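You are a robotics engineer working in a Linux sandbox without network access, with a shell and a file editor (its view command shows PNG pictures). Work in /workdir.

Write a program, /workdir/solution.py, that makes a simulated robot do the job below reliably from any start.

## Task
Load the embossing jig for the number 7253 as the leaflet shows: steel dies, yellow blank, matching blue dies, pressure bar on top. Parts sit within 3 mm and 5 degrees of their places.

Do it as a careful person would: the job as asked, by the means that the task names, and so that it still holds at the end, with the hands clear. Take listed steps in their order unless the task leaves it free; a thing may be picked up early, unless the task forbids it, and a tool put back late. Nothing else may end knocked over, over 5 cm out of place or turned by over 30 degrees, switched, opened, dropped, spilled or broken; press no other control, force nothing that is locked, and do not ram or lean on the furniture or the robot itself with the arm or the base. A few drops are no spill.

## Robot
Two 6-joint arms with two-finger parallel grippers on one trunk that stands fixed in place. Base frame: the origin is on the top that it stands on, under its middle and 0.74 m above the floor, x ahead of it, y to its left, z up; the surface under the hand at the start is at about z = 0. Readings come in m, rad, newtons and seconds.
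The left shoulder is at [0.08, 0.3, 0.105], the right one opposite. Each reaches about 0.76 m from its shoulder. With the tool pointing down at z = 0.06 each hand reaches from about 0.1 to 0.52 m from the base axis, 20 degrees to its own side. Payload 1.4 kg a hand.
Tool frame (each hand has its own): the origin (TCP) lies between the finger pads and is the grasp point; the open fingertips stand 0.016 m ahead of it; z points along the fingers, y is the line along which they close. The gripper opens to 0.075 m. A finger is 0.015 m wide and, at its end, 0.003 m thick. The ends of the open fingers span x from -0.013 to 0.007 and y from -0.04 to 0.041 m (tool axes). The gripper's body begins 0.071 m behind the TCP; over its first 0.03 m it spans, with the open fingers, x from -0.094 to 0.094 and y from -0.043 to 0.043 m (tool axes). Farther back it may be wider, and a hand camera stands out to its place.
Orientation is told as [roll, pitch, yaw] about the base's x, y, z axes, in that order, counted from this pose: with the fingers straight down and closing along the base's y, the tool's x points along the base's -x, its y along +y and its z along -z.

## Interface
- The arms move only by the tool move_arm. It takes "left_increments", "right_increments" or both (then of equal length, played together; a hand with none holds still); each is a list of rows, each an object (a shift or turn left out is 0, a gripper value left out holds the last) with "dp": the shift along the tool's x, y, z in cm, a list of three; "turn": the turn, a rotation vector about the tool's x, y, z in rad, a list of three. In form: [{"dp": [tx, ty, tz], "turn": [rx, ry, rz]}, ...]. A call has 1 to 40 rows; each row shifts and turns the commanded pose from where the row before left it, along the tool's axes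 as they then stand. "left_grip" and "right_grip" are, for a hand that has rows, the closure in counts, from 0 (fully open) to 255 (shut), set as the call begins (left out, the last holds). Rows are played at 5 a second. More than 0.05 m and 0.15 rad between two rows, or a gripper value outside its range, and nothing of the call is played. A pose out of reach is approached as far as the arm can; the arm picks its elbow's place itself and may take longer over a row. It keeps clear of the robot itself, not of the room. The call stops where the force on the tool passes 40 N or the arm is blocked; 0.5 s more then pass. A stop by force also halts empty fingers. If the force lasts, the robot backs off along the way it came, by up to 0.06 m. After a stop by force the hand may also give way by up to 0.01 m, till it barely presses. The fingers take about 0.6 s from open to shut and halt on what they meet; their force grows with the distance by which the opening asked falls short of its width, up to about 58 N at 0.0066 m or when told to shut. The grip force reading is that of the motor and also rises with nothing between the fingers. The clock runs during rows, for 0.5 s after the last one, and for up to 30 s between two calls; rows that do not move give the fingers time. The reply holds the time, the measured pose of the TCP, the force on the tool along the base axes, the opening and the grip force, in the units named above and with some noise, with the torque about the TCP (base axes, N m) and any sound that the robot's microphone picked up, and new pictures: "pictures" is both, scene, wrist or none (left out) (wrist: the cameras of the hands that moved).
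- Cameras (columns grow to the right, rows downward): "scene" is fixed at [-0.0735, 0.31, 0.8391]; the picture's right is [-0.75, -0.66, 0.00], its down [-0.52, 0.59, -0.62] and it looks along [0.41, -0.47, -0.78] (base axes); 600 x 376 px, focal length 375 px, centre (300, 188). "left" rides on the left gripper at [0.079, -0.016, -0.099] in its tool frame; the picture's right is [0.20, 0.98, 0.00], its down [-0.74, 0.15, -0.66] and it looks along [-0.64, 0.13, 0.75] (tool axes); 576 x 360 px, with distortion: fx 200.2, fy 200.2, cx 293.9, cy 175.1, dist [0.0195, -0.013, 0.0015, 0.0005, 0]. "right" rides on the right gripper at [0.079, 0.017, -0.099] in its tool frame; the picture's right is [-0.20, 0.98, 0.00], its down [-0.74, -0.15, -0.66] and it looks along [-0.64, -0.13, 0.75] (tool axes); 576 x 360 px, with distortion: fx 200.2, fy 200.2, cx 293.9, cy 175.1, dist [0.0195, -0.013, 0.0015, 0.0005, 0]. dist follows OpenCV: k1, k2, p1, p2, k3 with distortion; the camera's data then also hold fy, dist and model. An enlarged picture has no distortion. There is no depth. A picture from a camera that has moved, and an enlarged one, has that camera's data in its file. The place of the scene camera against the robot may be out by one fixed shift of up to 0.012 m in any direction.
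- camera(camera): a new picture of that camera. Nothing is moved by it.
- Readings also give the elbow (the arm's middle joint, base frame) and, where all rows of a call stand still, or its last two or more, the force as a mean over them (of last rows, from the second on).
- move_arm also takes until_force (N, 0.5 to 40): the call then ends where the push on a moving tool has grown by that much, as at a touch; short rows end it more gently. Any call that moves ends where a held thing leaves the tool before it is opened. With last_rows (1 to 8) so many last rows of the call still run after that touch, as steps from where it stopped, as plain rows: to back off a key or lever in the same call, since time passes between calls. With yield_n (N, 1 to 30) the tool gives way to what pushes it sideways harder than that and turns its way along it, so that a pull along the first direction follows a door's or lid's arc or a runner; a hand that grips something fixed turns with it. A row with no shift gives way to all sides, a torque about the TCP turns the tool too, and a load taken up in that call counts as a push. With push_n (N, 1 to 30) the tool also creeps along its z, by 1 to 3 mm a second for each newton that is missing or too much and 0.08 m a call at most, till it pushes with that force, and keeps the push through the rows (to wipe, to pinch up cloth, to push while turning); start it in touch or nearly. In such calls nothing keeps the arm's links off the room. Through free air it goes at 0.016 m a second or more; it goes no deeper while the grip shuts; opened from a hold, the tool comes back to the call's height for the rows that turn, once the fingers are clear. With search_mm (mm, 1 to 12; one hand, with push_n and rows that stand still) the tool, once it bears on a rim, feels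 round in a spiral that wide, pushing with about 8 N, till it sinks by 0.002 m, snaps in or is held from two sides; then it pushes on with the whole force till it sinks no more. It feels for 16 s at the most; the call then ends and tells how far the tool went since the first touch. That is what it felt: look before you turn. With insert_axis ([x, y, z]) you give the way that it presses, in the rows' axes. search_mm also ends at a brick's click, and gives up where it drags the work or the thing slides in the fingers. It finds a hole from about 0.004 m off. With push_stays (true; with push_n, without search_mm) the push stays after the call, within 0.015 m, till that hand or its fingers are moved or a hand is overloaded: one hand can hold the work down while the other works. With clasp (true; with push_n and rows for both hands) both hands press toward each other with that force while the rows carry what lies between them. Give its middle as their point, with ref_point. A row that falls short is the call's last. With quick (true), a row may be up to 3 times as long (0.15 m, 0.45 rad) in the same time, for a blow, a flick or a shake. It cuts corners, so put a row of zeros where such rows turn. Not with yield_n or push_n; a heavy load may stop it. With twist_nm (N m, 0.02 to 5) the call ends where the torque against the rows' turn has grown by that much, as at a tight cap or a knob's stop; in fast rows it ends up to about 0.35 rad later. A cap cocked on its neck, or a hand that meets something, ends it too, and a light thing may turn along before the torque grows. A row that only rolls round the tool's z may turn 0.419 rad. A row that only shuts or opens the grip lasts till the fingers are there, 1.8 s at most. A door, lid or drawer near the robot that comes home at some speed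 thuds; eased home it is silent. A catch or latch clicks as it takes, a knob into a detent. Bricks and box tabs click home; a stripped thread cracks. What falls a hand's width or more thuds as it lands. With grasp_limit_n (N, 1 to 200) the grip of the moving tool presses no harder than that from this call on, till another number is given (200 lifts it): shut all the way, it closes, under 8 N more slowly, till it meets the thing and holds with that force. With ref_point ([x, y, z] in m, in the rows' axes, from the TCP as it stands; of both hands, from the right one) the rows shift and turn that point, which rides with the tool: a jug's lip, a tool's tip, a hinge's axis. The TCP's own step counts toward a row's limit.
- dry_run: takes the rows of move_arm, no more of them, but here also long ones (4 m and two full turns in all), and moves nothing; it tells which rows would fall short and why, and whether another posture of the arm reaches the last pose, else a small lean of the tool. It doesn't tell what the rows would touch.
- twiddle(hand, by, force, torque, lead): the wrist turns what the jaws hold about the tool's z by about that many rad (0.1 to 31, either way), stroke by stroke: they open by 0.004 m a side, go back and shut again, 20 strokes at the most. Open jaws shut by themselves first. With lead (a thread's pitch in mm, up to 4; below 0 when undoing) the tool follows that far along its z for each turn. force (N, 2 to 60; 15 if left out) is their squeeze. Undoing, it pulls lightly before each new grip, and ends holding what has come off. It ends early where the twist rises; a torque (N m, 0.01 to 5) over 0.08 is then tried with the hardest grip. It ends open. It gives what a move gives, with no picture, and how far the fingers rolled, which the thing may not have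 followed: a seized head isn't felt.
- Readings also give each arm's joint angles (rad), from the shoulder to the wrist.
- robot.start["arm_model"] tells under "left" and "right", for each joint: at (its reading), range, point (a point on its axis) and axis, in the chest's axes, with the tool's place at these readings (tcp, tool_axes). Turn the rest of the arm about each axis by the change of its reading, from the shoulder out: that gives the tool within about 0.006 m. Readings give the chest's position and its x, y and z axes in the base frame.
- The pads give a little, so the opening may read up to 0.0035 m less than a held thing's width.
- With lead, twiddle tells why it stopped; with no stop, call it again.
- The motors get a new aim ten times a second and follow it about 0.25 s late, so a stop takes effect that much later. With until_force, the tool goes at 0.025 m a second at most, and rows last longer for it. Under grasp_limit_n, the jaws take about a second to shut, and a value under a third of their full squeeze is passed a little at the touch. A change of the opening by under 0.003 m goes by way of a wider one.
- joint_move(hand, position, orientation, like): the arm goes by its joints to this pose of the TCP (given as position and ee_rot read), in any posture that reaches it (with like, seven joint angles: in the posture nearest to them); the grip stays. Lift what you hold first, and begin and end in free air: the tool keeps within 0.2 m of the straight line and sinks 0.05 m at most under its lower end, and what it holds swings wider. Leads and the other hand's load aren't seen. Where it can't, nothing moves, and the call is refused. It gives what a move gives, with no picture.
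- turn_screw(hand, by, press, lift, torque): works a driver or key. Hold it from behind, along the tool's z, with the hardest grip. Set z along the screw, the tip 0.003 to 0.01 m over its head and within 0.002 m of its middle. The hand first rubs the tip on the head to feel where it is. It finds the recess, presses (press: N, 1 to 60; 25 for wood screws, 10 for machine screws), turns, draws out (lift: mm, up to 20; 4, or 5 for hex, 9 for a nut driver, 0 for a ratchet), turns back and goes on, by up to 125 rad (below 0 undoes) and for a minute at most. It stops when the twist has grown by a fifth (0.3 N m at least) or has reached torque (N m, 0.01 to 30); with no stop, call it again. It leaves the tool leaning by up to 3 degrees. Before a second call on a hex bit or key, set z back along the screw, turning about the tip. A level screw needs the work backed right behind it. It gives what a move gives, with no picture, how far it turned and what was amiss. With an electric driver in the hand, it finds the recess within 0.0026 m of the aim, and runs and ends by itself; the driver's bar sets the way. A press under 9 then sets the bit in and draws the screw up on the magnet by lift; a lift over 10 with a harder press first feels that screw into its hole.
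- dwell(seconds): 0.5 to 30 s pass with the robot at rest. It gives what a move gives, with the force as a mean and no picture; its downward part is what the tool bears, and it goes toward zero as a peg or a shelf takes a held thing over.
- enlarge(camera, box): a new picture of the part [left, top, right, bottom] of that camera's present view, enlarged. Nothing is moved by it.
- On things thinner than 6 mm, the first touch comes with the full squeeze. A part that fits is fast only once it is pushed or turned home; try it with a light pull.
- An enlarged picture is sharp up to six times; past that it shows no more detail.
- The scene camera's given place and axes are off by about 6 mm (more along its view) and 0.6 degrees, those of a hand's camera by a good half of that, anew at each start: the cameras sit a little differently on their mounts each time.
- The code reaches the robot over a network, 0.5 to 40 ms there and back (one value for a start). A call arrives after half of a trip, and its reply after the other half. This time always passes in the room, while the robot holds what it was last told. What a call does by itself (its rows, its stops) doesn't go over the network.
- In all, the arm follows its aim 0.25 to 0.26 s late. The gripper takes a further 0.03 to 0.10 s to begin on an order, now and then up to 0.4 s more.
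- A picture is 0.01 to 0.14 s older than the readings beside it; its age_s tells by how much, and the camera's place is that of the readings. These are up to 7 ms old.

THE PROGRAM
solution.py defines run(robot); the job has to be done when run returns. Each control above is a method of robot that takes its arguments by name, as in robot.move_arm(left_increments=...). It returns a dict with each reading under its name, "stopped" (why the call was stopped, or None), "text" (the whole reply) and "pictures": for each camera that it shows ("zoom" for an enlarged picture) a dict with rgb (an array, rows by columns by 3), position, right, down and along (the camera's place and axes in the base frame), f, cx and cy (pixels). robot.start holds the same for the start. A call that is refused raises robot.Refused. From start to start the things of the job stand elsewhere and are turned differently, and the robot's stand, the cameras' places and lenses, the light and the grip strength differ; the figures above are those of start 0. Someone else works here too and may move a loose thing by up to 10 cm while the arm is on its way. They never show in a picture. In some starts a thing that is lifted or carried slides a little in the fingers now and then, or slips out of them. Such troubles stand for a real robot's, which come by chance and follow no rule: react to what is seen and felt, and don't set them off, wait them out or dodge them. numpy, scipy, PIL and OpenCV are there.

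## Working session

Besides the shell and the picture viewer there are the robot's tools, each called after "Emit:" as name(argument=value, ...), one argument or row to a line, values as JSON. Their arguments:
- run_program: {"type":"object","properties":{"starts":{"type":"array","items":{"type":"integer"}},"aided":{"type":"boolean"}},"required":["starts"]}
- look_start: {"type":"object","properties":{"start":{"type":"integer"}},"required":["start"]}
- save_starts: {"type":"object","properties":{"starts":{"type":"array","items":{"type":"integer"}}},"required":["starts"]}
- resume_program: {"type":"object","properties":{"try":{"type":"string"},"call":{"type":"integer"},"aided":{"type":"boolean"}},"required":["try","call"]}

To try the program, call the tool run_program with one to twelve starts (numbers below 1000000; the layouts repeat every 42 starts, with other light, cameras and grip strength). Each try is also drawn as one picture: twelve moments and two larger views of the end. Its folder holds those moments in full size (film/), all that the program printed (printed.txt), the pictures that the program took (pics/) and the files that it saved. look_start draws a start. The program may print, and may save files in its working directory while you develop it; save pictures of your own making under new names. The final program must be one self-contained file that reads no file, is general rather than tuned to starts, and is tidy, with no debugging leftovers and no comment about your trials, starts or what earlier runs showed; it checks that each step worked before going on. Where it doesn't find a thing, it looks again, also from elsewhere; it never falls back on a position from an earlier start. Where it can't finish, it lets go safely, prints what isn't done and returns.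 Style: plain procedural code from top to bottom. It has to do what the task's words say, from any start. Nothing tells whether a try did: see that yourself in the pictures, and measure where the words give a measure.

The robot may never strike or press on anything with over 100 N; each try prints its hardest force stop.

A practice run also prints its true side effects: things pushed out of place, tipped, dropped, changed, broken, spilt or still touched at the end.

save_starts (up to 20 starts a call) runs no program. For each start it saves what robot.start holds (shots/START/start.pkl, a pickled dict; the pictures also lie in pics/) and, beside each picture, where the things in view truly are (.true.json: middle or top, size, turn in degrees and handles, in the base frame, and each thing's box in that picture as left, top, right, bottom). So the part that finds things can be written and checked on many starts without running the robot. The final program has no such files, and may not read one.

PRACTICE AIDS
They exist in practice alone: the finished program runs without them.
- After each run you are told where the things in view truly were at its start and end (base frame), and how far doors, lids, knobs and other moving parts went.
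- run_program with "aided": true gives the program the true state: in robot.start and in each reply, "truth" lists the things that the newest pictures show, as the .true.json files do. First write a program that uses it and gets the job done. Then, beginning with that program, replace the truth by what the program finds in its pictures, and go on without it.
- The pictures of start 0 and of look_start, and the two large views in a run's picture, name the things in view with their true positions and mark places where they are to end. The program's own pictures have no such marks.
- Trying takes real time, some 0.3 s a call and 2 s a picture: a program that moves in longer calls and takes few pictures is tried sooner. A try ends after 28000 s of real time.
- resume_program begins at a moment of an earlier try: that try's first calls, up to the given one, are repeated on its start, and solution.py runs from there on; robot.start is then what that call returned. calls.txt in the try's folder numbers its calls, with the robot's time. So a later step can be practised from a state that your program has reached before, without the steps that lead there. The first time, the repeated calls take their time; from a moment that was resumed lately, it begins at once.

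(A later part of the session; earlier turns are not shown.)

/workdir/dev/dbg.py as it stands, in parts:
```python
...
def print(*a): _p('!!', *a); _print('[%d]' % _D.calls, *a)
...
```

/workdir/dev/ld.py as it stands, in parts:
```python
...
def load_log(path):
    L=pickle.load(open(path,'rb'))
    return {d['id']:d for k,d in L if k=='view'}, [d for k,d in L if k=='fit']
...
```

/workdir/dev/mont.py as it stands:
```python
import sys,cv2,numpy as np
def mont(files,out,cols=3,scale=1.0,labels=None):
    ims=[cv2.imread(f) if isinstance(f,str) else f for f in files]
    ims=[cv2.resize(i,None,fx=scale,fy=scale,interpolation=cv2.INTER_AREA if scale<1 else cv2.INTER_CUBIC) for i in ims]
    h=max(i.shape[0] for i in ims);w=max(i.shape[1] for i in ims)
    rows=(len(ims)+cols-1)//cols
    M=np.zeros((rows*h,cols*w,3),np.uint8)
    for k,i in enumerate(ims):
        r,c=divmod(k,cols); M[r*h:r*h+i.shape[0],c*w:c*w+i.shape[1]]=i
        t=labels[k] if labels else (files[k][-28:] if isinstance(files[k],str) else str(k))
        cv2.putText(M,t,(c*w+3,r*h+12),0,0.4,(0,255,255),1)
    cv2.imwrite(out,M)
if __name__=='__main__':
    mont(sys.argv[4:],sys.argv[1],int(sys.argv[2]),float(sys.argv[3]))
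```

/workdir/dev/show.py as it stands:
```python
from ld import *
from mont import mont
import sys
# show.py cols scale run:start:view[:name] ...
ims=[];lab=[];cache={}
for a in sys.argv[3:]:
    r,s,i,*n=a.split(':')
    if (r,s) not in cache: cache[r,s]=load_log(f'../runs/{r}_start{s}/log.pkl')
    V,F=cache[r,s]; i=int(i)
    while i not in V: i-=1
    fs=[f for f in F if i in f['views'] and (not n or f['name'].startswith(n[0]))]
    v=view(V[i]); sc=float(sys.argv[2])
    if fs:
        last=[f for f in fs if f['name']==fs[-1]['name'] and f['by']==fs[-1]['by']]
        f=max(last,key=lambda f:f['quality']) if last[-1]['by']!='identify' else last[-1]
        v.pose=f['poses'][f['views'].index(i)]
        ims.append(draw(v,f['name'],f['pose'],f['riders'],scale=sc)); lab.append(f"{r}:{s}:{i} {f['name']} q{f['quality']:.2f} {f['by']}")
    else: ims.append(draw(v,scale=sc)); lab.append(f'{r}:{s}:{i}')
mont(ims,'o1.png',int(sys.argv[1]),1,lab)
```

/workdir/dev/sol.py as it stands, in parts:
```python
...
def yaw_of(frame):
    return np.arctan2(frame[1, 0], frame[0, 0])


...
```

Emit:
run_program(
  starts=[11,21,27,17,26,20,25,28,6,8,9,12],
  aided=true,
)

```text
start 11: the program ran to its end; ended at 991 s after 828 calls; force stops 0; side effects: none; picture: runs/028_start11/film.png
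truly, at the start (base frame, m): embossing jig middle [0.457, 0.219, 0.036], turned 48.0 degrees; plate blank middle [0.515, 0.126, 0.019], turned -139.0 degrees; pressure bar middle [0.308, -0.045, 0.007], turned -102.0 degrees; steel die middle [0.252, 0.273, 0.008], turned -147.0 degrees; steel die middle [0.378, 0.299, 0.008], turned 129.0 degrees; steel die middle [0.732, 0.216, 0.008], turned 52.0 degrees; steel die middle [0.284, 0.395, 0.008], turned -32.0 degrees; nylon die middle [0.092, 0.078, 0.007], turned -32.0 degrees; nylon die middle [0.203, -0.216, 0.007], turned -115.0 degrees; nylon die middle [0.266, 0.095, 0.007], turned -86.0 degrees; nylon die middle [0.202, 0.039, 0.007], turned -114.0 degrees; reflective tape roll middle [0.255, -0.339, 0.013], turned 135.0 degrees; reflective tape roll middle [0.361, -0.375, 0.013], turned 135.0 degrees; reflective tape roll middle [0.449, -0.315, 0.013], turned 135.0 degrees; reflective tape roll middle [0.269, -0.453, 0.013], turned 135.0 degrees; reflective tape roll middle [0.17, -0.41, 0.013], turned 135.0 degrees
truly, at the end (base frame, m): embossing jig middle [0.457, 0.219, 0.036], turned 48.0 degrees; plate blank middle [0.458, 0.219, 0.037], turned -132.0 degrees; pressure bar middle [0.456, 0.219, 0.059], turned 48.0 degrees; steel die middle [0.407, 0.164, 0.029], turned 48.0 degrees; steel die middle [0.44, 0.201, 0.029], turned 48.0 degrees; steel die middle [0.473, 0.238, 0.029], turned 48.0 degrees; steel die middle [0.507, 0.275, 0.029], turned 48.0 degrees; nylon die middle [0.406, 0.164, 0.045], turned 48.0 degrees; nylon die middle [0.44, 0.201, 0.045], turned 48.0 degrees; nylon die middle [0.474, 0.238, 0.045], turned 48.0 degrees; nylon die middle [0.507, 0.275, 0.045], turned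 48.0 degrees; reflective tape roll middle [0.17, -0.41, 0.013], turned 135.0 degrees; reflective tape roll middle [0.269, -0.453, 0.013], turned 135.0 degrees; reflective tape roll middle [0.255, -0.339, 0.013], turned 135.0 degrees; reflective tape roll middle [0.361, -0.375, 0.013], turned 135.0 degrees; reflective tape roll middle [0.449, -0.315, 0.013], turned 135.0 degrees
[828] The jig is loaded.

start 21: the program ran to its end; ended at 150 s after 132 calls; force stops 0; side effects: none; picture: runs/028_start21/film.png
truly, at the start (base frame, m): embossing jig middle [0.327, 0.209, 0.036], turned -152.0 degrees; plate blank middle [0.578, 0.203, 0.019], turned -142.0 degrees; pressure bar middle [0.408, -0.01, 0.007], turned -163.0 degrees; steel die middle [0.739, 0.216, 0.008], turned 90.0 degrees; steel die middle [0.435, 0.403, 0.008], turned -164.0 degrees; steel die middle [0.536, 0.295, 0.008], turned 102.0 degrees; steel die middle [0.686, 0.456, 0.008], turned 116.0 degrees; nylon die middle [0.075, 0.049, 0.007], turned -124.0 degrees; nylon die middle [0.145, -0.211, 0.007], turned 83.0 degrees; nylon die middle [0.208, 0.04, 0.007], turned 33.0 degrees; nylon die middle [0.1, 0.139, 0.007], turned 59.0 degrees; reflective tape roll middle [0.255, -0.339, 0.013], turned 135.0 degrees; reflective tape roll middle [0.361, -0.375, 0.013], turned 135.0 degrees; reflective tape roll middle [0.449, -0.315, 0.013], turned 135.0 degrees; reflective tape roll middle [0.269, -0.453, 0.013], turned 135.0 degrees; reflective tape roll middle [0.17, -0.41, 0.013], turned 135.0 degrees
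truly, at the end (base frame, m): embossing jig middle [0.327, 0.209, 0.036], turned -152.0 degrees; plate blank middle [0.578, 0.203, 0.019], turned -142.0 degrees; pressure bar middle [0.408, -0.01, 0.007], turned -163.0 degrees; steel die middle [0.739, 0.216, 0.008], turned 90.0 degrees; steel die middle [0.435, 0.403, 0.008], turned -164.0 degrees; steel die middle [0.536, 0.295, 0.008], turned 102.0 degrees; steel die middle [0.686, 0.456, 0.008], turned 116.0 degrees; nylon die middle [0.075, 0.049, 0.007], turned -124.0 degrees; nylon die middle [0.145, -0.211, 0.007], turned 83.0 degrees; nylon die middle [0.208, 0.04, 0.007], turned 33.0 degrees; nylon die middle [0.1, 0.139, 0.007], turned 59.0 degrees; reflective tape roll middle [0.17, -0.41, 0.013], turned 135.0 degrees; reflective tape roll middle [0.269, -0.453, 0.013], turned 135.0 degrees; reflective tape roll middle [0.255, -0.339, 0.013], turned 135.0 degrees; reflective tape roll middle [0.361, -0.375, 0.013], turned 135.0 degrees; reflective tape roll middle [0.449, -0.315, 0.013], turned 135.0 degrees
[80] No hand can take the steel 7 where it lies.
[83] No hand can take the steel 7 where it lies.
[86] No hand can take the steel 7 where it lies.
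[89] No hand can take the steel 7 where it lies.
[92] No hand can take the steel 7 where it lies.
[95] No hand can take the steel 7 where it lies.
[98] No hand can take the steel 7 where it lies.
[101] No hand can take the steel 7 where it lies.
[104] No hand can take the steel 7 where it lies.
[107] No hand can take the steel 7 where it lies.
[110] No hand can take the steel 7 where it lies.
[113] No hand can take the steel 7 where it lies.
[116] No hand can take the steel 7 where it lies.
[119] No hand can take the steel 7 where it lies.
[122] No hand can take the steel 7 where it lies.
[125] No hand can take the steel 7 where it lies.
[128] No hand can take the steel 7 where it lies.
[131] No hand can take the steel 7 where it lies.
[132] Not done: steel 7, steel 2, steel 5, steel 3, blank, blue 7, blue 2, blue 5, blue 3, bar.

start 27: the program ran to its end; ended at 714 s after 626 calls; force stops 0; side effects: none; picture: runs/028_start27/film.png
truly, at the start (base frame, m): embossing jig middle [0.354, 0.247, 0.036], turned -53.0 degrees; plate blank middle [0.537, 0.128, 0.019], turned -140.0 degrees; pressure bar middle [0.302, -0.087, 0.007], turned -150.0 degrees; steel die middle [0.567, 0.329, 0.008], turned 96.0 degrees; steel die middle [0.56, 0.454, 0.008], turned -94.0 degrees; steel die middle [0.483, 0.369, 0.008], turned -163.0 degrees; steel die middle [0.696, 0.326, 0.008], turned 173.0 degrees; nylon die middle [0.175, 0.055, 0.007], turned -136.0 degrees; nylon die middle [0.153, -0.119, 0.007], turned 126.0 degrees; nylon die middle [0.264, 0.082, 0.007], turned 48.0 degrees; reflective tape roll middle [0.255, -0.339, 0.013], turned 135.0 degrees; reflective tape roll middle [0.361, -0.375, 0.013], turned 135.0 degrees; reflective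 tape roll middle [0.449, -0.315, 0.013], turned 135.0 degrees; reflective tape roll middle [0.269, -0.453, 0.013], turned 135.0 degrees; reflective tape roll middle [0.17, -0.41, 0.013], turned 135.0 degrees; wooden batten middle [0.537, 0.128, 0.009], turned -140.0 degrees
truly, at the end (base frame, m): embossing jig middle [0.354, 0.247, 0.036], turned -53.0 degrees; plate blank middle [0.354, 0.246, 0.037], turned 127.0 degrees; pressure bar middle [0.354, 0.247, 0.059], turned 127.0 degrees; steel die middle [0.309, 0.306, 0.029], turned -52.0 degrees; steel die middle [0.339, 0.266, 0.029], turned -53.0 degrees; steel die middle [0.369, 0.227, 0.029], turned -52.0 degrees; steel die middle [0.4, 0.187, 0.029], turned -53.0 degrees; nylon die middle [0.309, 0.306, 0.045], turned -53.0 degrees; nylon die middle [0.339, 0.267, 0.045], turned -52.0 degrees; nylon die middle [0.369, 0.227, 0.045], turned -53.0 degrees; nylon die middle [0.4, 0.187, 0.045], turned -53.0 degrees; reflective tape roll middle [0.17, -0.41, 0.013], turned 135.0 degrees; reflective tape roll middle [0.269, -0.453, 0.013], turned 135.0 degrees; reflective tape roll middle [0.255, -0.339, 0.013], turned 135.0 degrees; reflective tape roll middle [0.361, -0.375, 0.013], turned 135.0 degrees; reflective tape roll middle [0.449, -0.315, 0.013], turned 135.0 degrees
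[626] The jig is loaded.

start 17: the program ran to its end; ended at 846 s after 766 calls; force stops 0; side effects: none; picture: runs/028_start17/film.png
truly, at the start (base frame, m): embossing jig middle [0.339, 0.276, 0.036], turned 118.0 degrees; plate blank middle [0.601, 0.192, 0.019], turned -115.0 degrees; pressure bar middle [0.328, -0.123, 0.007], turned -147.0 degrees; steel die middle [0.519, 0.382, 0.008], turned 135.0 degrees; steel die middle [0.437, 0.458, 0.008], turned 126.0 degrees; steel die middle [0.528, 0.304, 0.008], turned -57.0 degrees; steel die middle [0.64, 0.381, 0.008], turned 14.0 degrees; nylon die middle [0.221, 0.135, 0.007], turned 100.0 degrees; nylon die middle [0.207, -0.07, 0.007], turned 142.0 degrees; nylon die middle [0.266, 0.062, 0.007], turned -66.0 degrees; nylon die middle [0.076, 0.121, 0.007], turned -135.0 degrees; reflective tape roll middle [0.255, -0.339, 0.013], turned 135.0 degrees; reflective tape roll middle [0.361, -0.375, 0.013], turned 135.0 degrees; reflective tape roll middle [0.449, -0.315, 0.013], turned 135.0 degrees; reflective tape roll middle [0.269, -0.453, 0.013], turned 135.0 degrees; reflective tape roll middle [0.17, -0.41, 0.013], turned 135.0 degrees
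truly, at the end (base frame, m): embossing jig middle [0.339, 0.276, 0.036], turned 118.0 degrees; plate blank middle [0.339, 0.275, 0.037], turned 118.0 degrees; pressure bar middle [0.339, 0.276, 0.059], turned -62.0 degrees; steel die middle [0.374, 0.209, 0.029], turned 118.0 degrees; steel die middle [0.351, 0.253, 0.029], turned 118.0 degrees; steel die middle [0.328, 0.298, 0.029], turned 118.0 degrees; steel die middle [0.305, 0.342, 0.029], turned 118.0 degrees; nylon die middle [0.374, 0.209, 0.045], turned 118.0 degrees; nylon die middle [0.351, 0.253, 0.045], turned 118.0 degrees; nylon die middle [0.328, 0.298, 0.045], turned 118.0 degrees; nylon die middle [0.305, 0.342, 0.045], turned 118.0 degrees; reflective tape roll middle [0.17, -0.41, 0.013], turned 135.0 degrees; reflective tape roll middle [0.269, -0.453, 0.013], turned 135.0 degrees; reflective tape roll middle [0.255, -0.339, 0.013], turned 135.0 degrees; reflective tape roll middle [0.361, -0.375, 0.013], turned 135.0 degrees; reflective tape roll middle [0.449, -0.315, 0.013], turned 135.0 degrees
[766] The jig is loaded.

start 26: the program ran to its end; ended at 1417 s after 1601 calls; force stops 0; side effects: np lower is still touched; picture: runs/028_start26/film.png
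truly, at the start (base frame, m): embossing jig middle [0.298, -0.149, 0.036], turned -47.0 degrees; plate blank middle [0.346, 0.086, 0.019], turned -44.0 degrees; pressure bar middle [0.555, -0.101, 0.007], turned -34.0 degrees; steel die middle [0.12, 0.146, 0.008], turned 115.0 degrees; steel die middle [0.33, -0.03, 0.008], turned 135.0 degrees; steel die middle [0.428, -0.113, 0.008], turned -106.0 degrees; steel die middle [0.228, 0.189, 0.008], turned -48.0 degrees; nylon die middle [0.225, -0.252, 0.007], turned 29.0 degrees; nylon die middle [0.605, -0.418, 0.007], turned 61.0 degrees; nylon die middle [0.497, -0.316, 0.007], turned -112.0 degrees; nylon die middle [0.411, -0.402, 0.007], turned -137.0 degrees; reflective tape roll middle [0.304, 0.417, 0.013], turned -135.0 degrees; reflective tape roll middle [0.198, 0.382, 0.013], turned -135.0 degrees; wooden batten middle [0.346, 0.086, 0.009], turned -44.0 degrees; reflective tape roll middle [0.226, 0.509, 0.013], turned -135.0 degrees; reflective tape roll middle [0.12, 0.474, 0.013], turned -135.0 degrees
truly, at the end (base frame, m): embossing jig middle [0.298, -0.149, 0.036], turned -46.0 degrees; plate blank middle [0.346, 0.086, 0.019], turned -44.0 degrees; pressure bar middle [0.555, -0.101, 0.007], turned -34.0 degrees; steel die middle [0.353, -0.204, 0.07], turned 133.0 degrees; steel die middle [0.33, -0.03, 0.008], turned 135.0 degrees; steel die middle [0.428, -0.113, 0.008], turned -106.0 degrees; steel die middle [0.228, 0.189, 0.008], turned -48.0 degrees; nylon die middle [0.225, -0.252, 0.007], turned 29.0 degrees; nylon die middle [0.605, -0.418, 0.007], turned 61.0 degrees; nylon die middle [0.497, -0.316, 0.007], turned -112.0 degrees; nylon die middle [0.411, -0.402, 0.007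], turned -137.0 degrees; reflective tape roll middle [0.12, 0.474, 0.013], turned -135.0 degrees; reflective tape roll middle [0.198, 0.382, 0.013], turned -135.0 degrees; reflective tape roll middle [0.226, 0.509, 0.013], turned -135.0 degrees; reflective tape roll middle [0.127, 0.58, 0.013], turned -135.0 degrees; reflective tape roll middle [0.304, 0.417, 0.013], turned -135.0 degrees
[292] The steel 7 does not find its way over the pins.
[404] The steel 7 does not find its way over the pins.
[517] The steel 7 does not find its way over the pins.
[660] The steel 7 does not find its way over the pins.
[771] The steel 7 does not find its way over the pins.
[881] The steel 7 does not find its way over the pins.
[1025] The steel 7 does not find its way over the pins.
[1139] The steel 7 does not find its way over the pins.
[1253] The steel 7 does not find its way over the pins.
[1397] The steel 7 does not find its way over the pins.
[1512] The steel 7 does not find its way over the pins.

start 20: the program ran to its end; ended at 804 s after 710 calls; force stops 0; side effects: none; picture: runs/028_start20/film.png
truly, at the start (base frame, m): embossing jig middle [0.345, -0.03, 0.036], turned -90.0 degrees; plate blank middle [0.485, 0.13, 0.019], turned -90.0 degrees; pressure bar middle [0.465, -0.186, 0.007], turned -105.0 degrees; steel die middle [0.194, 0.012, 0.008], turned -78.0 degrees; steel die middle [0.297, 0.264, 0.008], turned 40.0 degrees; steel die middle [0.43, 0.117, 0.008], turned -172.0 degrees; steel die middle [0.224, 0.368, 0.008], turned -111.0 degrees; nylon die middle [0.181, -0.276, 0.007], turned -113.0 degrees; nylon die middle [0.321, -0.452, 0.007], turned 0.0 degrees; nylon die middle [0.203, -0.117, 0.007], turned -161.0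 degrees; nylon die middle [0.34, -0.308, 0.007], turned -150.0 degrees; wooden batten middle [0.485, 0.13, 0.009], turned -90.0 degrees; reflective tape roll middle [0.61, 0.43, 0.013], turned -180.0 degrees; reflective tape roll middle [0.62, -0.46, 0.013], turned 180.0 degrees; reflective tape roll middle [0.71, 0.38, 0.013], turned 180.0 degrees; reflective tape roll middle [0.62, 0.55, 0.013], turned -180.0 degrees
truly, at the end (base frame, m): embossing jig middle [0.345, -0.03, 0.036], turned -90.0 degrees; plate blank middle [0.344, -0.031, 0.037], turned -90.0 degrees; pressure bar middle [0.345, -0.03, 0.059], turned -90.0 degrees; steel die middle [0.345, 0.045, 0.029], turned -90.0 degrees; steel die middle [0.345, -0.005, 0.029], turned -90.0 degrees; steel die middle [0.345, -0.055, 0.029], turned -90.0 degrees; nylon die middle [0.345, 0.045, 0.045], turned -90.0 degrees; nylon die middle [0.345, -0.005, 0.045], turned -90.0 degrees; nylon die middle [0.345, -0.055, 0.045], turned -90.0 degrees; nylon die middle [0.345, -0.105, 0.045], turned -90.0 degrees; printing screen middle [0.405, 0.69, 0.01], turned -87.0 degrees
[409] The blue 7 does not lie where it was seen.
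[417] The blue 7 has been moved.
[710] The jig is loaded.

start 25: the program ran to its end; ended at 849 s after 1041 calls; force stops 0; side effects: none; picture: runs/028_start25/film.png
truly, at the start (base frame, m): embossing jig middle [0.345, -0.03, 0.036], turned -90.0 degrees; plate blank middle [0.517, 0.068, 0.019], turned -87.0 degrees; pressure bar middle [0.513, -0.227, 0.007], turned -106.0 degrees; steel die middle [0.463, 0.281, 0.008], turned -106.0 degrees; steel die middle [0.436, 0.079, 0.008], turned -166.0 degrees; steel die middle [0.196, 0.286, 0.008], turned 10.0 degrees; steel die middle [0.18, 0.056, 0.008], turned 176.0 degrees; nylon die middle [0.221, -0.252, 0.007], turned 139.0 degrees; nylon die middle [0.17, -0.074, 0.007], turned -115.0 degrees; nylon die middle [0.144, -0.342, 0.007], turned 8.0 degrees; nylon die middle [0.333, -0.366, 0.007], turned 37.0 degrees; reflective tape roll middle [0.61, 0.43, 0.013], turned -180.0 degrees; wooden batten middle [0.517, 0.068, 0.009], turned -87.0 degrees; reflective tape roll middle [0.62, -0.46, 0.013], turned 180.0 degrees; reflective tape roll middle [0.71, 0.38, 0.013], turned 180.0 degrees; reflective tape roll middle [0.62, 0.55, 0.013], turned -180.0 degrees
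truly, at the end (base frame, m): embossing jig middle [0.345, -0.03, 0.036], turned -90.0 degrees; plate blank middle [0.345, -0.031, 0.037], turned -90.0 degrees; pressure bar middle [0.513, -0.227, 0.007], turned -106.0 degrees; steel die middle [0.345, 0.045, 0.029], turned -90.0 degrees; steel die middle [0.345, -0.005, 0.029], turned -90.0 degrees; steel die middle [0.345, -0.055, 0.029], turned -90.0 degrees; steel die middle [0.345, -0.105, 0.029], turned -90.0 degrees; nylon die middle [0.345, 0.045, 0.045], turned -90.0 degrees; nylon die middle [0.345, -0.005, 0.045], turned -90.0 degrees; nylon die middle [0.144, -0.342, 0.007], turned 8.0 degrees; nylon die middle [0.333, -0.366, 0.007], turned 37.0 degrees; printing screen middle [0.405, 0.69, 0.01], turned -87.0 degrees
[431] The steel 3 does not find its way over the pins.
[716] No hand can take the blue 5 where it lies.
[747] No hand can take the blue 5 where it lies.
[778] No hand can take the blue 5 where it lies.
[811] No hand can take the blue 5 where it lies.
[827] No hand can take the blue 5 where it lies.
[844] No hand can take the blue 5 where it lies.
[862] No hand can take the blue 5 where it lies.
[877] No hand can take the blue 5 where it lies.
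[895] No hand can take the blue 5 where it lies.
[912] No hand can take the blue 5 where it lies.
[929] No hand can take the blue 5 where it lies.
[946] No hand can take the blue 5 where it lies.
[961] No hand can take the blue 5 where it lies.
[976] No hand can take the blue 5 where it lies.
[991] No hand can take the blue 5 where it lies.
[1008] No hand can take the blue 5 where it lies.
[1026] No hand can take the blue 5 where it lies.
[1041] No hand can take the blue 5 where it lies.
[1041] Not done: blue 5, blue 3, bar.

start 28: the program ran to its end; ended at 190 s after 134 calls; force stops 0; side effects: none; picture: runs/028_start28/film.png
truly, at the start (base frame, m): embossing jig middle [0.22, -0.086, 0.036], turned 147.0 degrees; plate blank middle [0.53, 0.077, 0.019], turned -93.0 degrees; pressure bar middle [0.543, -0.29, 0.007], turned -88.0 degrees; steel die middle [0.317, 0.227, 0.008], turned 4.0 degrees; steel die middle [0.169, 0.168, 0.008], turned 60.0 degrees; steel die middle [0.162, 0.076, 0.008], turned -83.0 degrees; steel die middle [0.418, -0.007, 0.008], turned -27.0 degrees; nylon die middle [0.2, -0.265, 0.007], turned -84.0 degrees; nylon die middle [0.456, -0.317, 0.007], turned 101.0 degrees; nylon die middle [0.315, -0.329, 0.007], turned 19.0 degrees; nylon die middle [0.447, -0.103, 0.007], turned 12.0 degrees; reflective tape roll middle [0.61, 0.38, 0.013], turned -180.0 degrees; wooden batten middle [0.53, 0.077, 0.009], turned -93.0 degrees; reflective tape roll middle [0.62, -0.51, 0.013], turned 180.0 degrees; reflective tape roll middle [0.71, 0.33, 0.013], turned 180.0 degrees; embossing leaflet middle [0.674, -0.088, 0.133], turned -90.0 degrees
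truly, at the end (base frame, m): embossing jig middle [0.22, -0.086, 0.036], turned 147.0 degrees; plate blank middle [0.53, 0.077, 0.019], turned -93.0 degrees; pressure bar middle [0.543, -0.29, 0.007], turned -88.0 degrees; steel die middle [0.283, -0.126, 0.029], turned 147.0 degrees; steel die middle [0.169, 0.168, 0.008], turned 60.0 degrees; steel die middle [0.162, 0.076, 0.008], turned -83.0 degrees; steel die middle [0.418, -0.007, 0.008], turned -27.0 degrees; nylon die middle [0.2, -0.265, 0.007], turned -84.0 degrees; nylon die middle [0.456, -0.317, 0.007], turned 101.0 degrees; nylon die middle [0.315, -0.329, 0.007], turned 19.0 degrees; nylon die middle [0.447, -0.103, 0.007], turned 12.0 degrees; wooden batten middle [0.53, 0.077, 0.009], turned -93.0 degrees; embossing leaflet middle [0.674, -0.088, 0.133], turned -90.0 degrees
[15] The left camera has not seen its fingertips; its place is taken as given.
[133] The left arm has no clear way.
[134] The left arm has no clear way.
[134] The left arm has no clear way.
[134] The left arm has no clear way.
[134] The left arm has no clear way.
[134] The left arm has no clear way.
[134] The left arm has no clear way.
[134] The left arm has no clear way.
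[134] The left arm has no clear way.
[134] The left arm has no clear way.
[134] The left arm has no clear way.
[134] The left arm has no clear way.
[134] The left arm has no clear way.
[134] The left arm has no clear way.
[134] The left arm has no clear way.
[134] The left arm has no clear way.
[134] The left arm has no clear way.
[134] The left arm has no clear way.
[134] The left arm has no clear way.
[134] Not done: steel 2, steel 5, steel 3, blank, blue 7, blue 2, blue 5, blue 3, bar.

start 6: the program ran to its end; ended at 679 s after 605 calls; force stops 0; side effects: none; picture: runs/028_start6/film.png
truly, at the start (base frame, m): embossing jig middle [0.271, -0.083, 0.036], turned 154.0 degrees; plate blank middle [0.487, 0.033, 0.019], turned -92.0 degrees; pressure bar middle [0.512, -0.273, 0.007], turned -85.0 degrees; steel die middle [0.152, 0.178, 0.008], turned 163.0 degrees; steel die middle [0.347, 0.089, 0.008], turned -175.0 degrees; steel die middle [0.141, 0.089, 0.008], turned 46.0 degrees; steel die middle [0.298, 0.28, 0.008], turned 104.0 degrees; nylon die middle [0.204, -0.464, 0.007], turned 49.0 degrees; nylon die middle [0.349, -0.34, 0.007], turned -156.0 degrees; nylon die middle [0.421, -0.477, 0.007], turned -93.0 degrees; nylon die middle [0.259, -0.358, 0.007], turned 101.0 degrees; reflective tape roll middle [0.61, 0.33, 0.013], turned -180.0 degrees; reflective tape roll middle [0.62, 0.45, 0.013], turned -180.0 degrees; wooden batten middle [0.487, 0.033, 0.009], turned -92.0 degrees; printing screen middle [0.405, 0.59, 0.01], turned -87.0 degrees; embossing leaflet middle [0.674, -0.108, 0.133], turned -92.0 degrees
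truly, at the end (base frame, m): embossing jig middle [0.271, -0.083, 0.036], turned 154.0 degrees; plate blank middle [0.271, -0.084, 0.037], turned -26.0 degrees; pressure bar middle [0.271, -0.083, 0.059], turned -26.0 degrees; steel die middle [0.338, -0.116, 0.029], turned 154.0 degrees; steel die middle [0.293, -0.094, 0.029], turned 154.0 degrees; steel die middle [0.249, -0.072, 0.029], turned 154.0 degrees; steel die middle [0.204, -0.05, 0.029], turned 154.0 degrees; nylon die middle [0.338, -0.116, 0.045], turned 154.0 degrees; nylon die middle [0.293, -0.094, 0.045], turned 154.0 degrees; nylon die middle [0.248, -0.072, 0.045], turned 154.0 degrees; nylon die middle [0.204, -0.05, 0.045], turned 154.0 degrees; printing screen middle [0.405, 0.59, 0.01], turned -87.0 degrees
[605] The jig is loaded.

start 8: the program ran to its end; ended at 806 s after 678 calls; force stops 0; side effects: none; picture: runs/028_start8/film.png
truly, at the start (base frame, m): embossing jig middle [0.345, -0.13, 0.036], turned -90.0 degrees; plate blank middle [0.469, 0.04, 0.019], turned -77.0 degrees; pressure bar middle [0.265, -0.529, 0.007], turned 26.0 degrees; steel die middle [0.494, 0.26, 0.008], turned -67.0 degrees; steel die middle [0.149, 0.044, 0.008], turned 83.0 degrees; steel die middle [0.314, 0.127, 0.008], turned 125.0 degrees; steel die middle [0.484, -0.09, 0.008], turned -104.0 degrees; nylon die middle [0.4, -0.325, 0.007], turned -118.0 degrees; nylon die middle [0.239, -0.408, 0.007], turned 96.0 degrees; nylon die middle [0.219, -0.197, 0.007], turned 87.0 degrees; nylon die middle [0.453, -0.416, 0.007], turned 147.0 degrees; reflective tape roll middle [0.61, 0.33, 0.013], turned -180.0 degrees; wooden batten middle [0.469, 0.04, 0.009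], turned -77.0 degrees; reflective tape roll middle [0.62, 0.45, 0.013], turned -180.0 degrees; printing screen middle [0.405, 0.59, 0.01], turned -87.0 degrees; embossing leaflet middle [0.64, -0.077, 0.133], turned -89.0 degrees
truly, at the end (base frame, m): embossing jig middle [0.345, -0.13, 0.036], turned -90.0 degrees; plate blank middle [0.346, -0.131, 0.037], turned -90.0 degrees; pressure bar middle [0.345, -0.13, 0.059], turned 90.0 degrees; steel die middle [0.345, -0.055, 0.029], turned -90.0 degrees; steel die middle [0.345, -0.105, 0.029], turned -90.0 degrees; steel die middle [0.345, -0.155, 0.029], turned -90.0 degrees; steel die middle [0.345, -0.205, 0.029], turned -90.0 degrees; nylon die middle [0.345, -0.055, 0.045], turned -90.0 degrees; nylon die middle [0.345, -0.105, 0.045], turned -90.0 degrees; nylon die middle [0.345, -0.155, 0.045], turned -90.0 degrees; nylon die middle [0.345, -0.205, 0.045], turned -90.0 degrees; printing screen middle [0.405, 0.59, 0.01], turned -87.0 degrees
[595] The bar does not lie where it was seen.
[678] The jig is loaded.

start 9: the program ran to its end; ended at 1662 s after 1579 calls; force stops 0; side effects: none; picture: runs/028_start9/film.png
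truly, at the start (base frame, m): embossing jig middle [0.345, -0.03, 0.036], turned -90.0 degrees; plate blank middle [0.494, 0.117, 0.019], turned -96.0 degrees; pressure bar middle [0.479, -0.361, 0.007], turned -77.0 degrees; steel die middle [0.325, 0.209, 0.008], turned 27.0 degrees; steel die middle [0.318, 0.291, 0.008], turned -103.0 degrees; steel die middle [0.455, 0.298, 0.008], turned 61.0 degrees; steel die middle [0.158, 0.039, 0.008], turned -91.0 degrees; nylon die middle [0.18, -0.433, 0.007], turned -36.0 degrees; nylon die middle [0.225, -0.043, 0.007], turned 70.0 degrees; nylon die middle [0.367, -0.325, 0.007], turned 138.0 degrees; nylon die middle [0.244, -0.272, 0.007], turned -127.0 degrees; wooden batten middle [0.494, 0.117, 0.009], turned -96.0 degrees; reflective tape roll middle [0.61, 0.43, 0.013], turned -180.0 degrees; reflective tape roll middle [0.62, -0.46, 0.013], turned 180.0 degrees; reflective tape roll middle [0.71, 0.38, 0.013], turned 180.0 degrees; reflective tape roll middle [0.62, 0.55, 0.013], turned -180.0 degrees
truly, at the end (base frame, m): embossing jig middle [0.345, -0.03, 0.036], turned -90.0 degrees; plate blank middle [0.345, -0.031, 0.037], turned -90.0 degrees; pressure bar middle [0.479, -0.361, 0.007], turned -77.0 degrees; steel die middle [0.345, 0.045, 0.029], turned -90.0 degrees; steel die middle [0.345, -0.005, 0.029], turned -90.0 degrees; steel die middle [0.345, -0.055, 0.029], turned -90.0 degrees; steel die middle [0.345, -0.105, 0.029], turned -90.0 degrees; nylon die middle [0.345, 0.045, 0.045], turned -90.0 degrees; nylon die middle [0.345, -0.005, 0.045], turned -90.0 degrees; nylon die middle [0.231, -0.122, 0.007], turned -150.0 degrees; nylon die middle [0.244, -0.272, 0.007], turned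 -127.0 degrees; printing screen middle [0.405, 0.69, 0.01], turned -87.0 degrees
[19] The right camera has not seen its fingertips; its place is taken as given.
[828] The blue 5 does not find its way over the pins.
[993] The blue 5 does not find its way over the pins.
[1154] The blue 5 does not find its way over the pins.
[1198] The fingers have not got down beside the blue 5.
[1223] The fingers have not got down beside the blue 5.
[1246] The fingers have not got down beside the blue 5.
[1270] The fingers have not got down beside the blue 5.
[1297] The fingers have not got down beside the blue 5.
[1323] The fingers have not got down beside the blue 5.
[1347] The fingers have not got down beside the blue 5.
[1371] The fingers have not got down beside the blue 5.
[1401] The fingers have not got down beside the blue 5.
[1431] The fingers have not got down beside the blue 5.
[1561] The blue 5 has been moved.
[1576] The blue 5 does not lie where it was seen.
[1579] Not done: blue 5, blue 3, bar.

start 12: the program ran to its end; ended at 694 s after 622 calls; force stops 0; side effects: none; picture: runs/028_start12/film.png
truly, at the start (base frame, m): embossing jig middle [0.345, -0.03, 0.036], turned -90.0 degrees; plate blank middle [0.494, 0.077, 0.019], turned -90.0 degrees; pressure bar middle [0.481, -0.385, 0.007], turned 126.0 degrees; steel die middle [0.406, 0.2, 0.008], turned 104.0 degrees; steel die middle [0.432, 0.347, 0.008], turned -95.0 degrees; steel die middle [0.187, 0.097, 0.008], turned 128.0 degrees; steel die middle [0.213, 0.252, 0.008], turned -52.0 degrees; nylon die middle [0.344, -0.258, 0.007], turned -81.0 degrees; nylon die middle [0.269, -0.341, 0.007], turned -107.0 degrees; nylon die middle [0.474, -0.101, 0.007], turned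 17.0 degrees; nylon die middle [0.229, -0.127, 0.007], turned 135.0 degrees; wooden batten middle [0.494, 0.077, 0.009], turned -90.0 degrees; reflective tape roll middle [0.61, 0.43, 0.013], turned -180.0 degrees; reflective tape roll middle [0.62, -0.46, 0.013], turned 180.0 degrees; reflective tape roll middle [0.71, 0.38, 0.013], turned 180.0 degrees; reflective tape roll middle [0.62, 0.55, 0.013], turned -180.0 degrees
truly, at the end (base frame, m): embossing jig middle [0.345, -0.03, 0.036], turned -90.0 degrees; plate blank middle [0.344, -0.031, 0.037], turned -90.0 degrees; pressure bar middle [0.345, -0.03, 0.059], turned -90.0 degrees; steel die middle [0.345, 0.045, 0.029], turned -90.0 degrees; steel die middle [0.345, -0.005, 0.029], turned -90.0 degrees; steel die middle [0.345, -0.055, 0.029], turned -90.0 degrees; steel die middle [0.345, -0.105, 0.029], turned -90.0 degrees; nylon die middle [0.345, 0.045, 0.045], turned -90.0 degrees; nylon die middle [0.345, -0.005, 0.045], turned -90.0 degrees; nylon die middle [0.345, -0.055, 0.045], turned -90.0 degrees; nylon die middle [0.345, -0.105, 0.045], turned -90.0 degrees; printing screen middle [0.405, 0.69, 0.01], turned -87.0 degrees
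[622] The jig is loaded.
```

```bash
cd /workdir/dev; head -40 ../runs/028_start26/dbg.txt | cut -c1-190; echo; grep -n -E "mount|calib|!!|GRASP|SEATED" ../runs/028_start9/dbg.txt | cut -c1-170 | head -32
```

```text
[  9   22] mount left [ 78.3 -16.5 -99.4]
[ 15   39] mount right [  81.6   12.9 -104. ]
[ 32  101] calib left [ 0.1 -0.3  0.3 -0.6  1.7 -3.4  1.1 -0.2] [-1.6 -8.1 -1.4] [ 304.4 -149.4    3.7] r[-0.  -0.1] y134.4
[ 46  139] calib right [-0.  -0.   1.2  4.3 -0.4 -5.1  0.9 -0.2] [22.5 -2.9 -0.2] [ 301.3 -148.9    6.2] r[-0.   0.5] y133.6
[116  286]   thing jig [ 301.3 -148.9    6.2] r[-0.   0.5] y133.6
[116  286]   thing blank [326.5 109.7  18. ] r[-0.  0.] y46.8
[116  286]   thing steel 3 [224.2 192.8   0. ] r[0. 0.] y-47.6
[116  286]   thing steel 7 [117.7 149.2   0. ] r[-0.  0.] y115.5
[116  286]   thing steel 2 [328.8 -25.8   0. ] r[0. 0.] y135.3
[116  286]   thing bar [ 557.3 -100.3    0. ] r[-0. -0.] y56.4
[116  286]   thing blue 5 [ 499.6 -315.2    0. ] r[ 0. -0.] y-112.1
[116  286]   thing steel 5 [ 430.2 -112.1    0. ] r[0. 0.] y-105.5
[116  286]   thing blue 3 [ 412.3 -405.1    0. ] r[-0.  0.] y-136.8
[116  286]   thing blue 7 [ 225.9 -254.4    0. ] r[ 0. -0.] y29.0
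[116  286]   thing blue 2 [ 600.1 -417.9    0. ] r[-0.  0.] y61.4
[116  286] survey found 11
[116  286] === LOAD steel 7 call 116
[117  288] dry right hand would fall short: row 19, 20 (row 19: the arm would meet the robot's body; short by 0.006 m and 0.017 rad; no clear posture reaches the last pose from here)
[118  288] dry right hand would fall short: row 19, 20 (row 19: the arm would meet the robot's body; short by 0.005 m and 0.017 rad; no clear posture reaches the last pose from here)
[119  289] dry right hand would fall short: row 18, 19, 20 (row 18: the arm would meet the other arm; short by 0.015 m and 0.052 rad; no clear posture reaches the last pose from here)
[120  289] dry right hand would fall short: row 17, 18, 19, 20 (row 17: the arm would meet the other arm; short by 0.027 m and 0.087 rad; no clear posture reaches the last pose from here)
[122  296] dry left hand would fall short: row 20 (row 20: the arm would meet the robot's body; short by 0.029 m and 0.035 rad; no clear posture reaches the last pose from here)
[123  296] dry left hand would fall short: row 20 (row 20: the arm would meet the robot's body; short by 0.054 m and 0.122 rad; no clear posture reaches the last pose from here)
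[124  296] dry left hand would fall short: row 20 (row 20: the arm would meet the robot's body; short by 0.021 m and 0.035 rad; no clear posture reaches the last pose from here; it does with
[125  297] dry left hand would fall short: row 20 (row 20: the arm would meet the robot's body; short by 0.035 m and 0.105 rad; no clear posture reaches the last pose from here)
[126  297] dry left hand would fall short: row 20 (row 20: the arm would meet the robot's body; short by 0.047 m and 0.14 rad; no clear posture reaches the last pose from here)
[127  298] dry left hand would fall short: row 20 (row 20: the arm would meet the robot's body; short by 0.014 m and 0.017 rad; no clear posture reaches the last pose from here; it does with
[128  299] dry left hand would fall short: row 20 (row 20: the arm would meet the robot's body; short by 0.037 m and 0.07 rad; no clear posture reaches the last pose from here)
[129  300] dry left hand would fall short: row 20 (row 20: the arm would meet the robot's body; short by 0.043 m and 0.157 rad; no clear posture reaches the last pose from here)
[130  302] dry left hand would fall short: row 20 (row 20: the arm would meet the robot's body; short by 0.019 m and 0.035 rad; no clear posture reaches the last pose from here; it does with
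[131  302] dry left hand would fall short: row 20 (row 20: the arm would meet the robot's body; short by 0.051 m and 0.14 rad; no clear posture reaches the last pose from here)
[132  303] dry left hand would fall short: row 20 (row 20: the arm would meet the robot's body; short by 0.016 m and 0.017 rad; no clear posture reaches the last pose from here; it does with
[133  303] dry left hand would fall short: row 20 (row 20: the arm would meet the robot's body; short by 0.032 m and 0.052 rad; no clear posture reaches the last pose from here)
[134  303] dry left hand would fall short: row 20 (row 20: the arm would meet the robot's body; short by 0.053 m and 0.122 rad; no clear posture reaches the last pose from here)
[135  303] dry left hand would fall short: row 20 (row 20: the arm would meet the robot's body; short by 0.012 m and 0.017 rad; no clear posture reaches the last pose from here; it does with
[136  304] GRASP steel 7 left cost 2.2 span 68 z-axis [ 17.4  -0.  -98.5] at [117.7 149.2   0. ] r[-0.  0.] y115.5
[139  311]  sight [121.4 146.6   1.5] r[-0.  0.] y115.4 TRUE[120 146 z0 y115 t0] tool [ 4.4  0.9 54.6] q0.90
[144  315]  sight [121.  146.4   1.6] r[-0.  0.] y115.1 TRUE[120 146 z0 y115 t0] tool [ 1.2 -0.  37.5] q0.84
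[149  319]  sight [121.  146.2   1.2] r[-0.  0.] y114.9 TRUE[120 146 z0 y115 t0] tool [ 1.   0.3 20.7] q0.82
[152  324]  held [-4.6 -0.  20.1] n [ 18.   1. -98.] True w67.7

1:[  3   15] mount left [  84.   -16.9 -103.7]
2:[ 19   57] !! The right camera has not seen its fingertips; its place is taken as given.
3:[ 19   57] mount right [ 78.4  16.2 -99. ]
4:[ 41  115] calib left [-0.  -0.1  1.3  2.   0.8 -1.1  0.7 -0.2] [13.5 -3.  -3. ] [347.1 -31.4   6.7] r[0.1 0.3] y-90.3
5:[ 55  151] calib right [-0.   0.7  1.7 -0.2  0.4 -2.7  0.5 -0.2] [ 4.4 -7.   2.9] [351.9 -31.7   7.5] r[-0.  -0.2] y-90.4
19:[ 90  220] GRASP steel 7 left cost 0.0 span 32 z-axis [   0.    0. -100.] at [323.2 220.2   0. ] r[ 0. -0.] y26.9
26:[121  264] GRASP steel 7 left cost 0.0 span 32 z-axis [   0.    0. -100.] at [320.8 209.5   0. ] r[ 0. -0.] y-29.9
43:[208  367] SEATED steel 7 [ 0.  -0.9  1. ] r[ 0.1 -0.1] y-0.0 q0.90 jig [347.1 -29.3   5.9] r[-0.7  1. ] y-90.1 TRUE[345 -30 z0 y-90 t0]
45:[209  368] GRASP steel 2 left cost 0.4 span 32 z-axis [  0.   17.4 -98.5] at [316.8 300.    0. ] r[-0.  0.] y-103.0
70:[340  525] SEATED steel 2 [ 0.3 -1.4  1.3] r[-0.5  0.2] y0.3 q0.79 jig [348.4 -30.    5.4] r[-0.5  0.5] y-90.0 TRUE[345 -30 z0 y-90 t0]
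72:[341  526] GRASP steel 5 left cost 0.0 span 32 z-axis [   0.    0. -100.] at [450.9 306.8   0. ] r[ 0. -0.] y60.6
81:[377  580] GRASP steel 5 left cost 0.4 span 32 z-axis [  0.   17.4 -98.5] at [440.7 300.6   0. ] r[-0. -0.] y-29.8
95:[442  672] SEATED steel 5 [-0.1 -1.3  1.1] r[-0.4  0.5] y0.3 q0.89 jig [349.3 -29.5   5.1] r[-0.3  0.4] y-90.0 TRUE[345 -30 z0 y-90 t0]
97:[445  679] GRASP steel 3 right cost 0.0 span 32 z-axis [   0.    0. -100.] at [160.1  55.8   0. ] r[0. 0.] y-90.8
108:[495  752] SEATED steel 3 [-0.1 -0.2  0.6] r[0.1 0.3] y0.1 q0.90 jig [338.6 -29.1   3.3] r[0.4 0.4] y-89.6 TRUE[345 -30 z0 y-90 t0]
110:[498  757] GRASP blank left cost 0.0 span 45 z-axis [   0.    0. -100.] at [487.1 127.5  18. ] r[-0.  0.] y173.6
122:[550  833] SEATED blank [-0.4  0.5  1.5] r[0.5 1.1] y-0.0 q0.96 jig [346.7 -28.7   5.8] r[0.1 0.3] y-90.6 TRUE[345 -30 z0 y-90 t0]
124:[553  843] GRASP blue 7 right cost 0.4 span 32 z-axis [  0.   17.4 -98.5] at [ 176.3 -446.     0. ] r[0. 0.] y-36.4
134:[592  906] SEATED blue 7 [-0.4 -0.7  0.3] r[-0.  -0.2] y0.3 q0.94 jig [343.5 -27.6   3.8] r[0.7 0.4] y-90.1 TRUE[345 -30 z0 y-90 t0]
136:[593  907] GRASP blue 2 right cost 0.0 span 32 z-axis [   0.    0. -100.] at [222.4 -65.1   0. ] r[0. 0.] y70.2
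145:[633  972] SEATED blue 2 [-0.2 -0.2  0.8] r[-0.6 -0.1] y-0.1 q0.84 jig [343.8 -29.7   4. ] r[0.3 0.2] y-90.3 TRUE[345 -30 z0 y-90 t0]
147:[634  973] GRASP blue 5 right cost 0.0 span 32 z-axis [   0.    0. -100.] at [ 362.4 -339.2    0. ] r[-0. -0.] y137.7
174:[828 1225] !! The blue 5 does not find its way over the pins.
195:[993 1432] !! The blue 5 does not find its way over the pins.
216:[1154 1622] !! The blue 5 does not find its way over the pins.
220:[1174 1654] GRASP blue 5 right cost 0.4 span 32 z-axis [  0.   17.4 -98.5] at [439.  -61.2   0. ] r[-0.  0.] y-0.1
226:[1198 1671] !! The fingers have not got down beside the blue 5.
227:[1200 1673] GRASP blue 5 right cost 1.5 span 32 z-axis [  0.   34.2 -94. ] at [438.1 -59.6  -1.4] r[-0.  0.] y0.2
233:[1223 1690] !! The fingers have not got down beside the blue 5.
234:[1225 1693] GRASP blue 5 right cost 2.8 span 32 z-axis [  0.   46.9 -88.3] at [438.  -59.3  -2.4] r[-0.  0.] y0.3
240:[1246 1708] !! The fingers have not got down beside the blue 5.
241:[1248 1710] GRASP blue 5 right cost 0.0 span 32 z-axis [   0.    0. -100.] at [438.7 -59.6  -3. ] r[-0.  0.] y0.2
```

```bash
cd /workdir/dev; python - <<'E'
from ld import *
for r in ('028_start26',):
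    V,F=load_log(f'../runs/{r}/log.pkl')
    for f in F:
        if f['name']=='jig' and f['views'][0]<50: print(f['views'],f['by'],'%.2f'%f['quality'],1000*f['pose'][:3,3],np.degrees(yaw_of(f['pose'])))
E
python show.py 3 1 028:26:18:jig 028:26:22:jig 028:26:31:jig 028:9:5 028:9:7 028:9:9
```

```text
[18] scan 0.64 [ 287.5 -163.7   -3.6] 133.2698886367155
[18] scan 0.59 [ 282.4 -161.3    0.8] -46.67849480722745
[21] calibrate 0.86 [ 282.8 -146.     2.7] 134.82068857701455
[24] calibrate 0.87 [ 305.7 -149.8    7.8] 134.45844582849594
[28] calibrate 0.54 [ 303.8 -150.7   -3.6] 133.88393564819006
[28] calibrate 0.55 [ 303.8 -150.9   -3.8] 133.91112005500628
[28] calibrate 0.53 [ 303.6 -149.9   -2.8] 133.68756723206133
[28] calibrate 0.68 [ 300.9 -151.4    0.4] 133.81234125381945
[31] calibrate 0.51 [ 307.3 -149.5   -4. ] 134.17543895967117
[31] calibrate 0.51 [ 307.3 -149.5   -4.1] 134.1839602415679
[31] calibrate 0.51 [ 307.3 -149.5   -4.1] 134.1788552098749
[31] calibrate 0.69 [ 304.  -147.4    2.3] 134.24219714672333
[35] calibrate 0.82 [ 326.4 -154.5   18.1] 137.5966574298736
[38] calibrate 0.78 [ 304.2 -147.7    4.3] 133.9880704366322
[42] calibrate 0.81 [ 302.  -149.3    8.8] 133.99785468045238
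[45] calibrate 0.73 [ 301.  -148.5    6.7] 133.5593800791633
```

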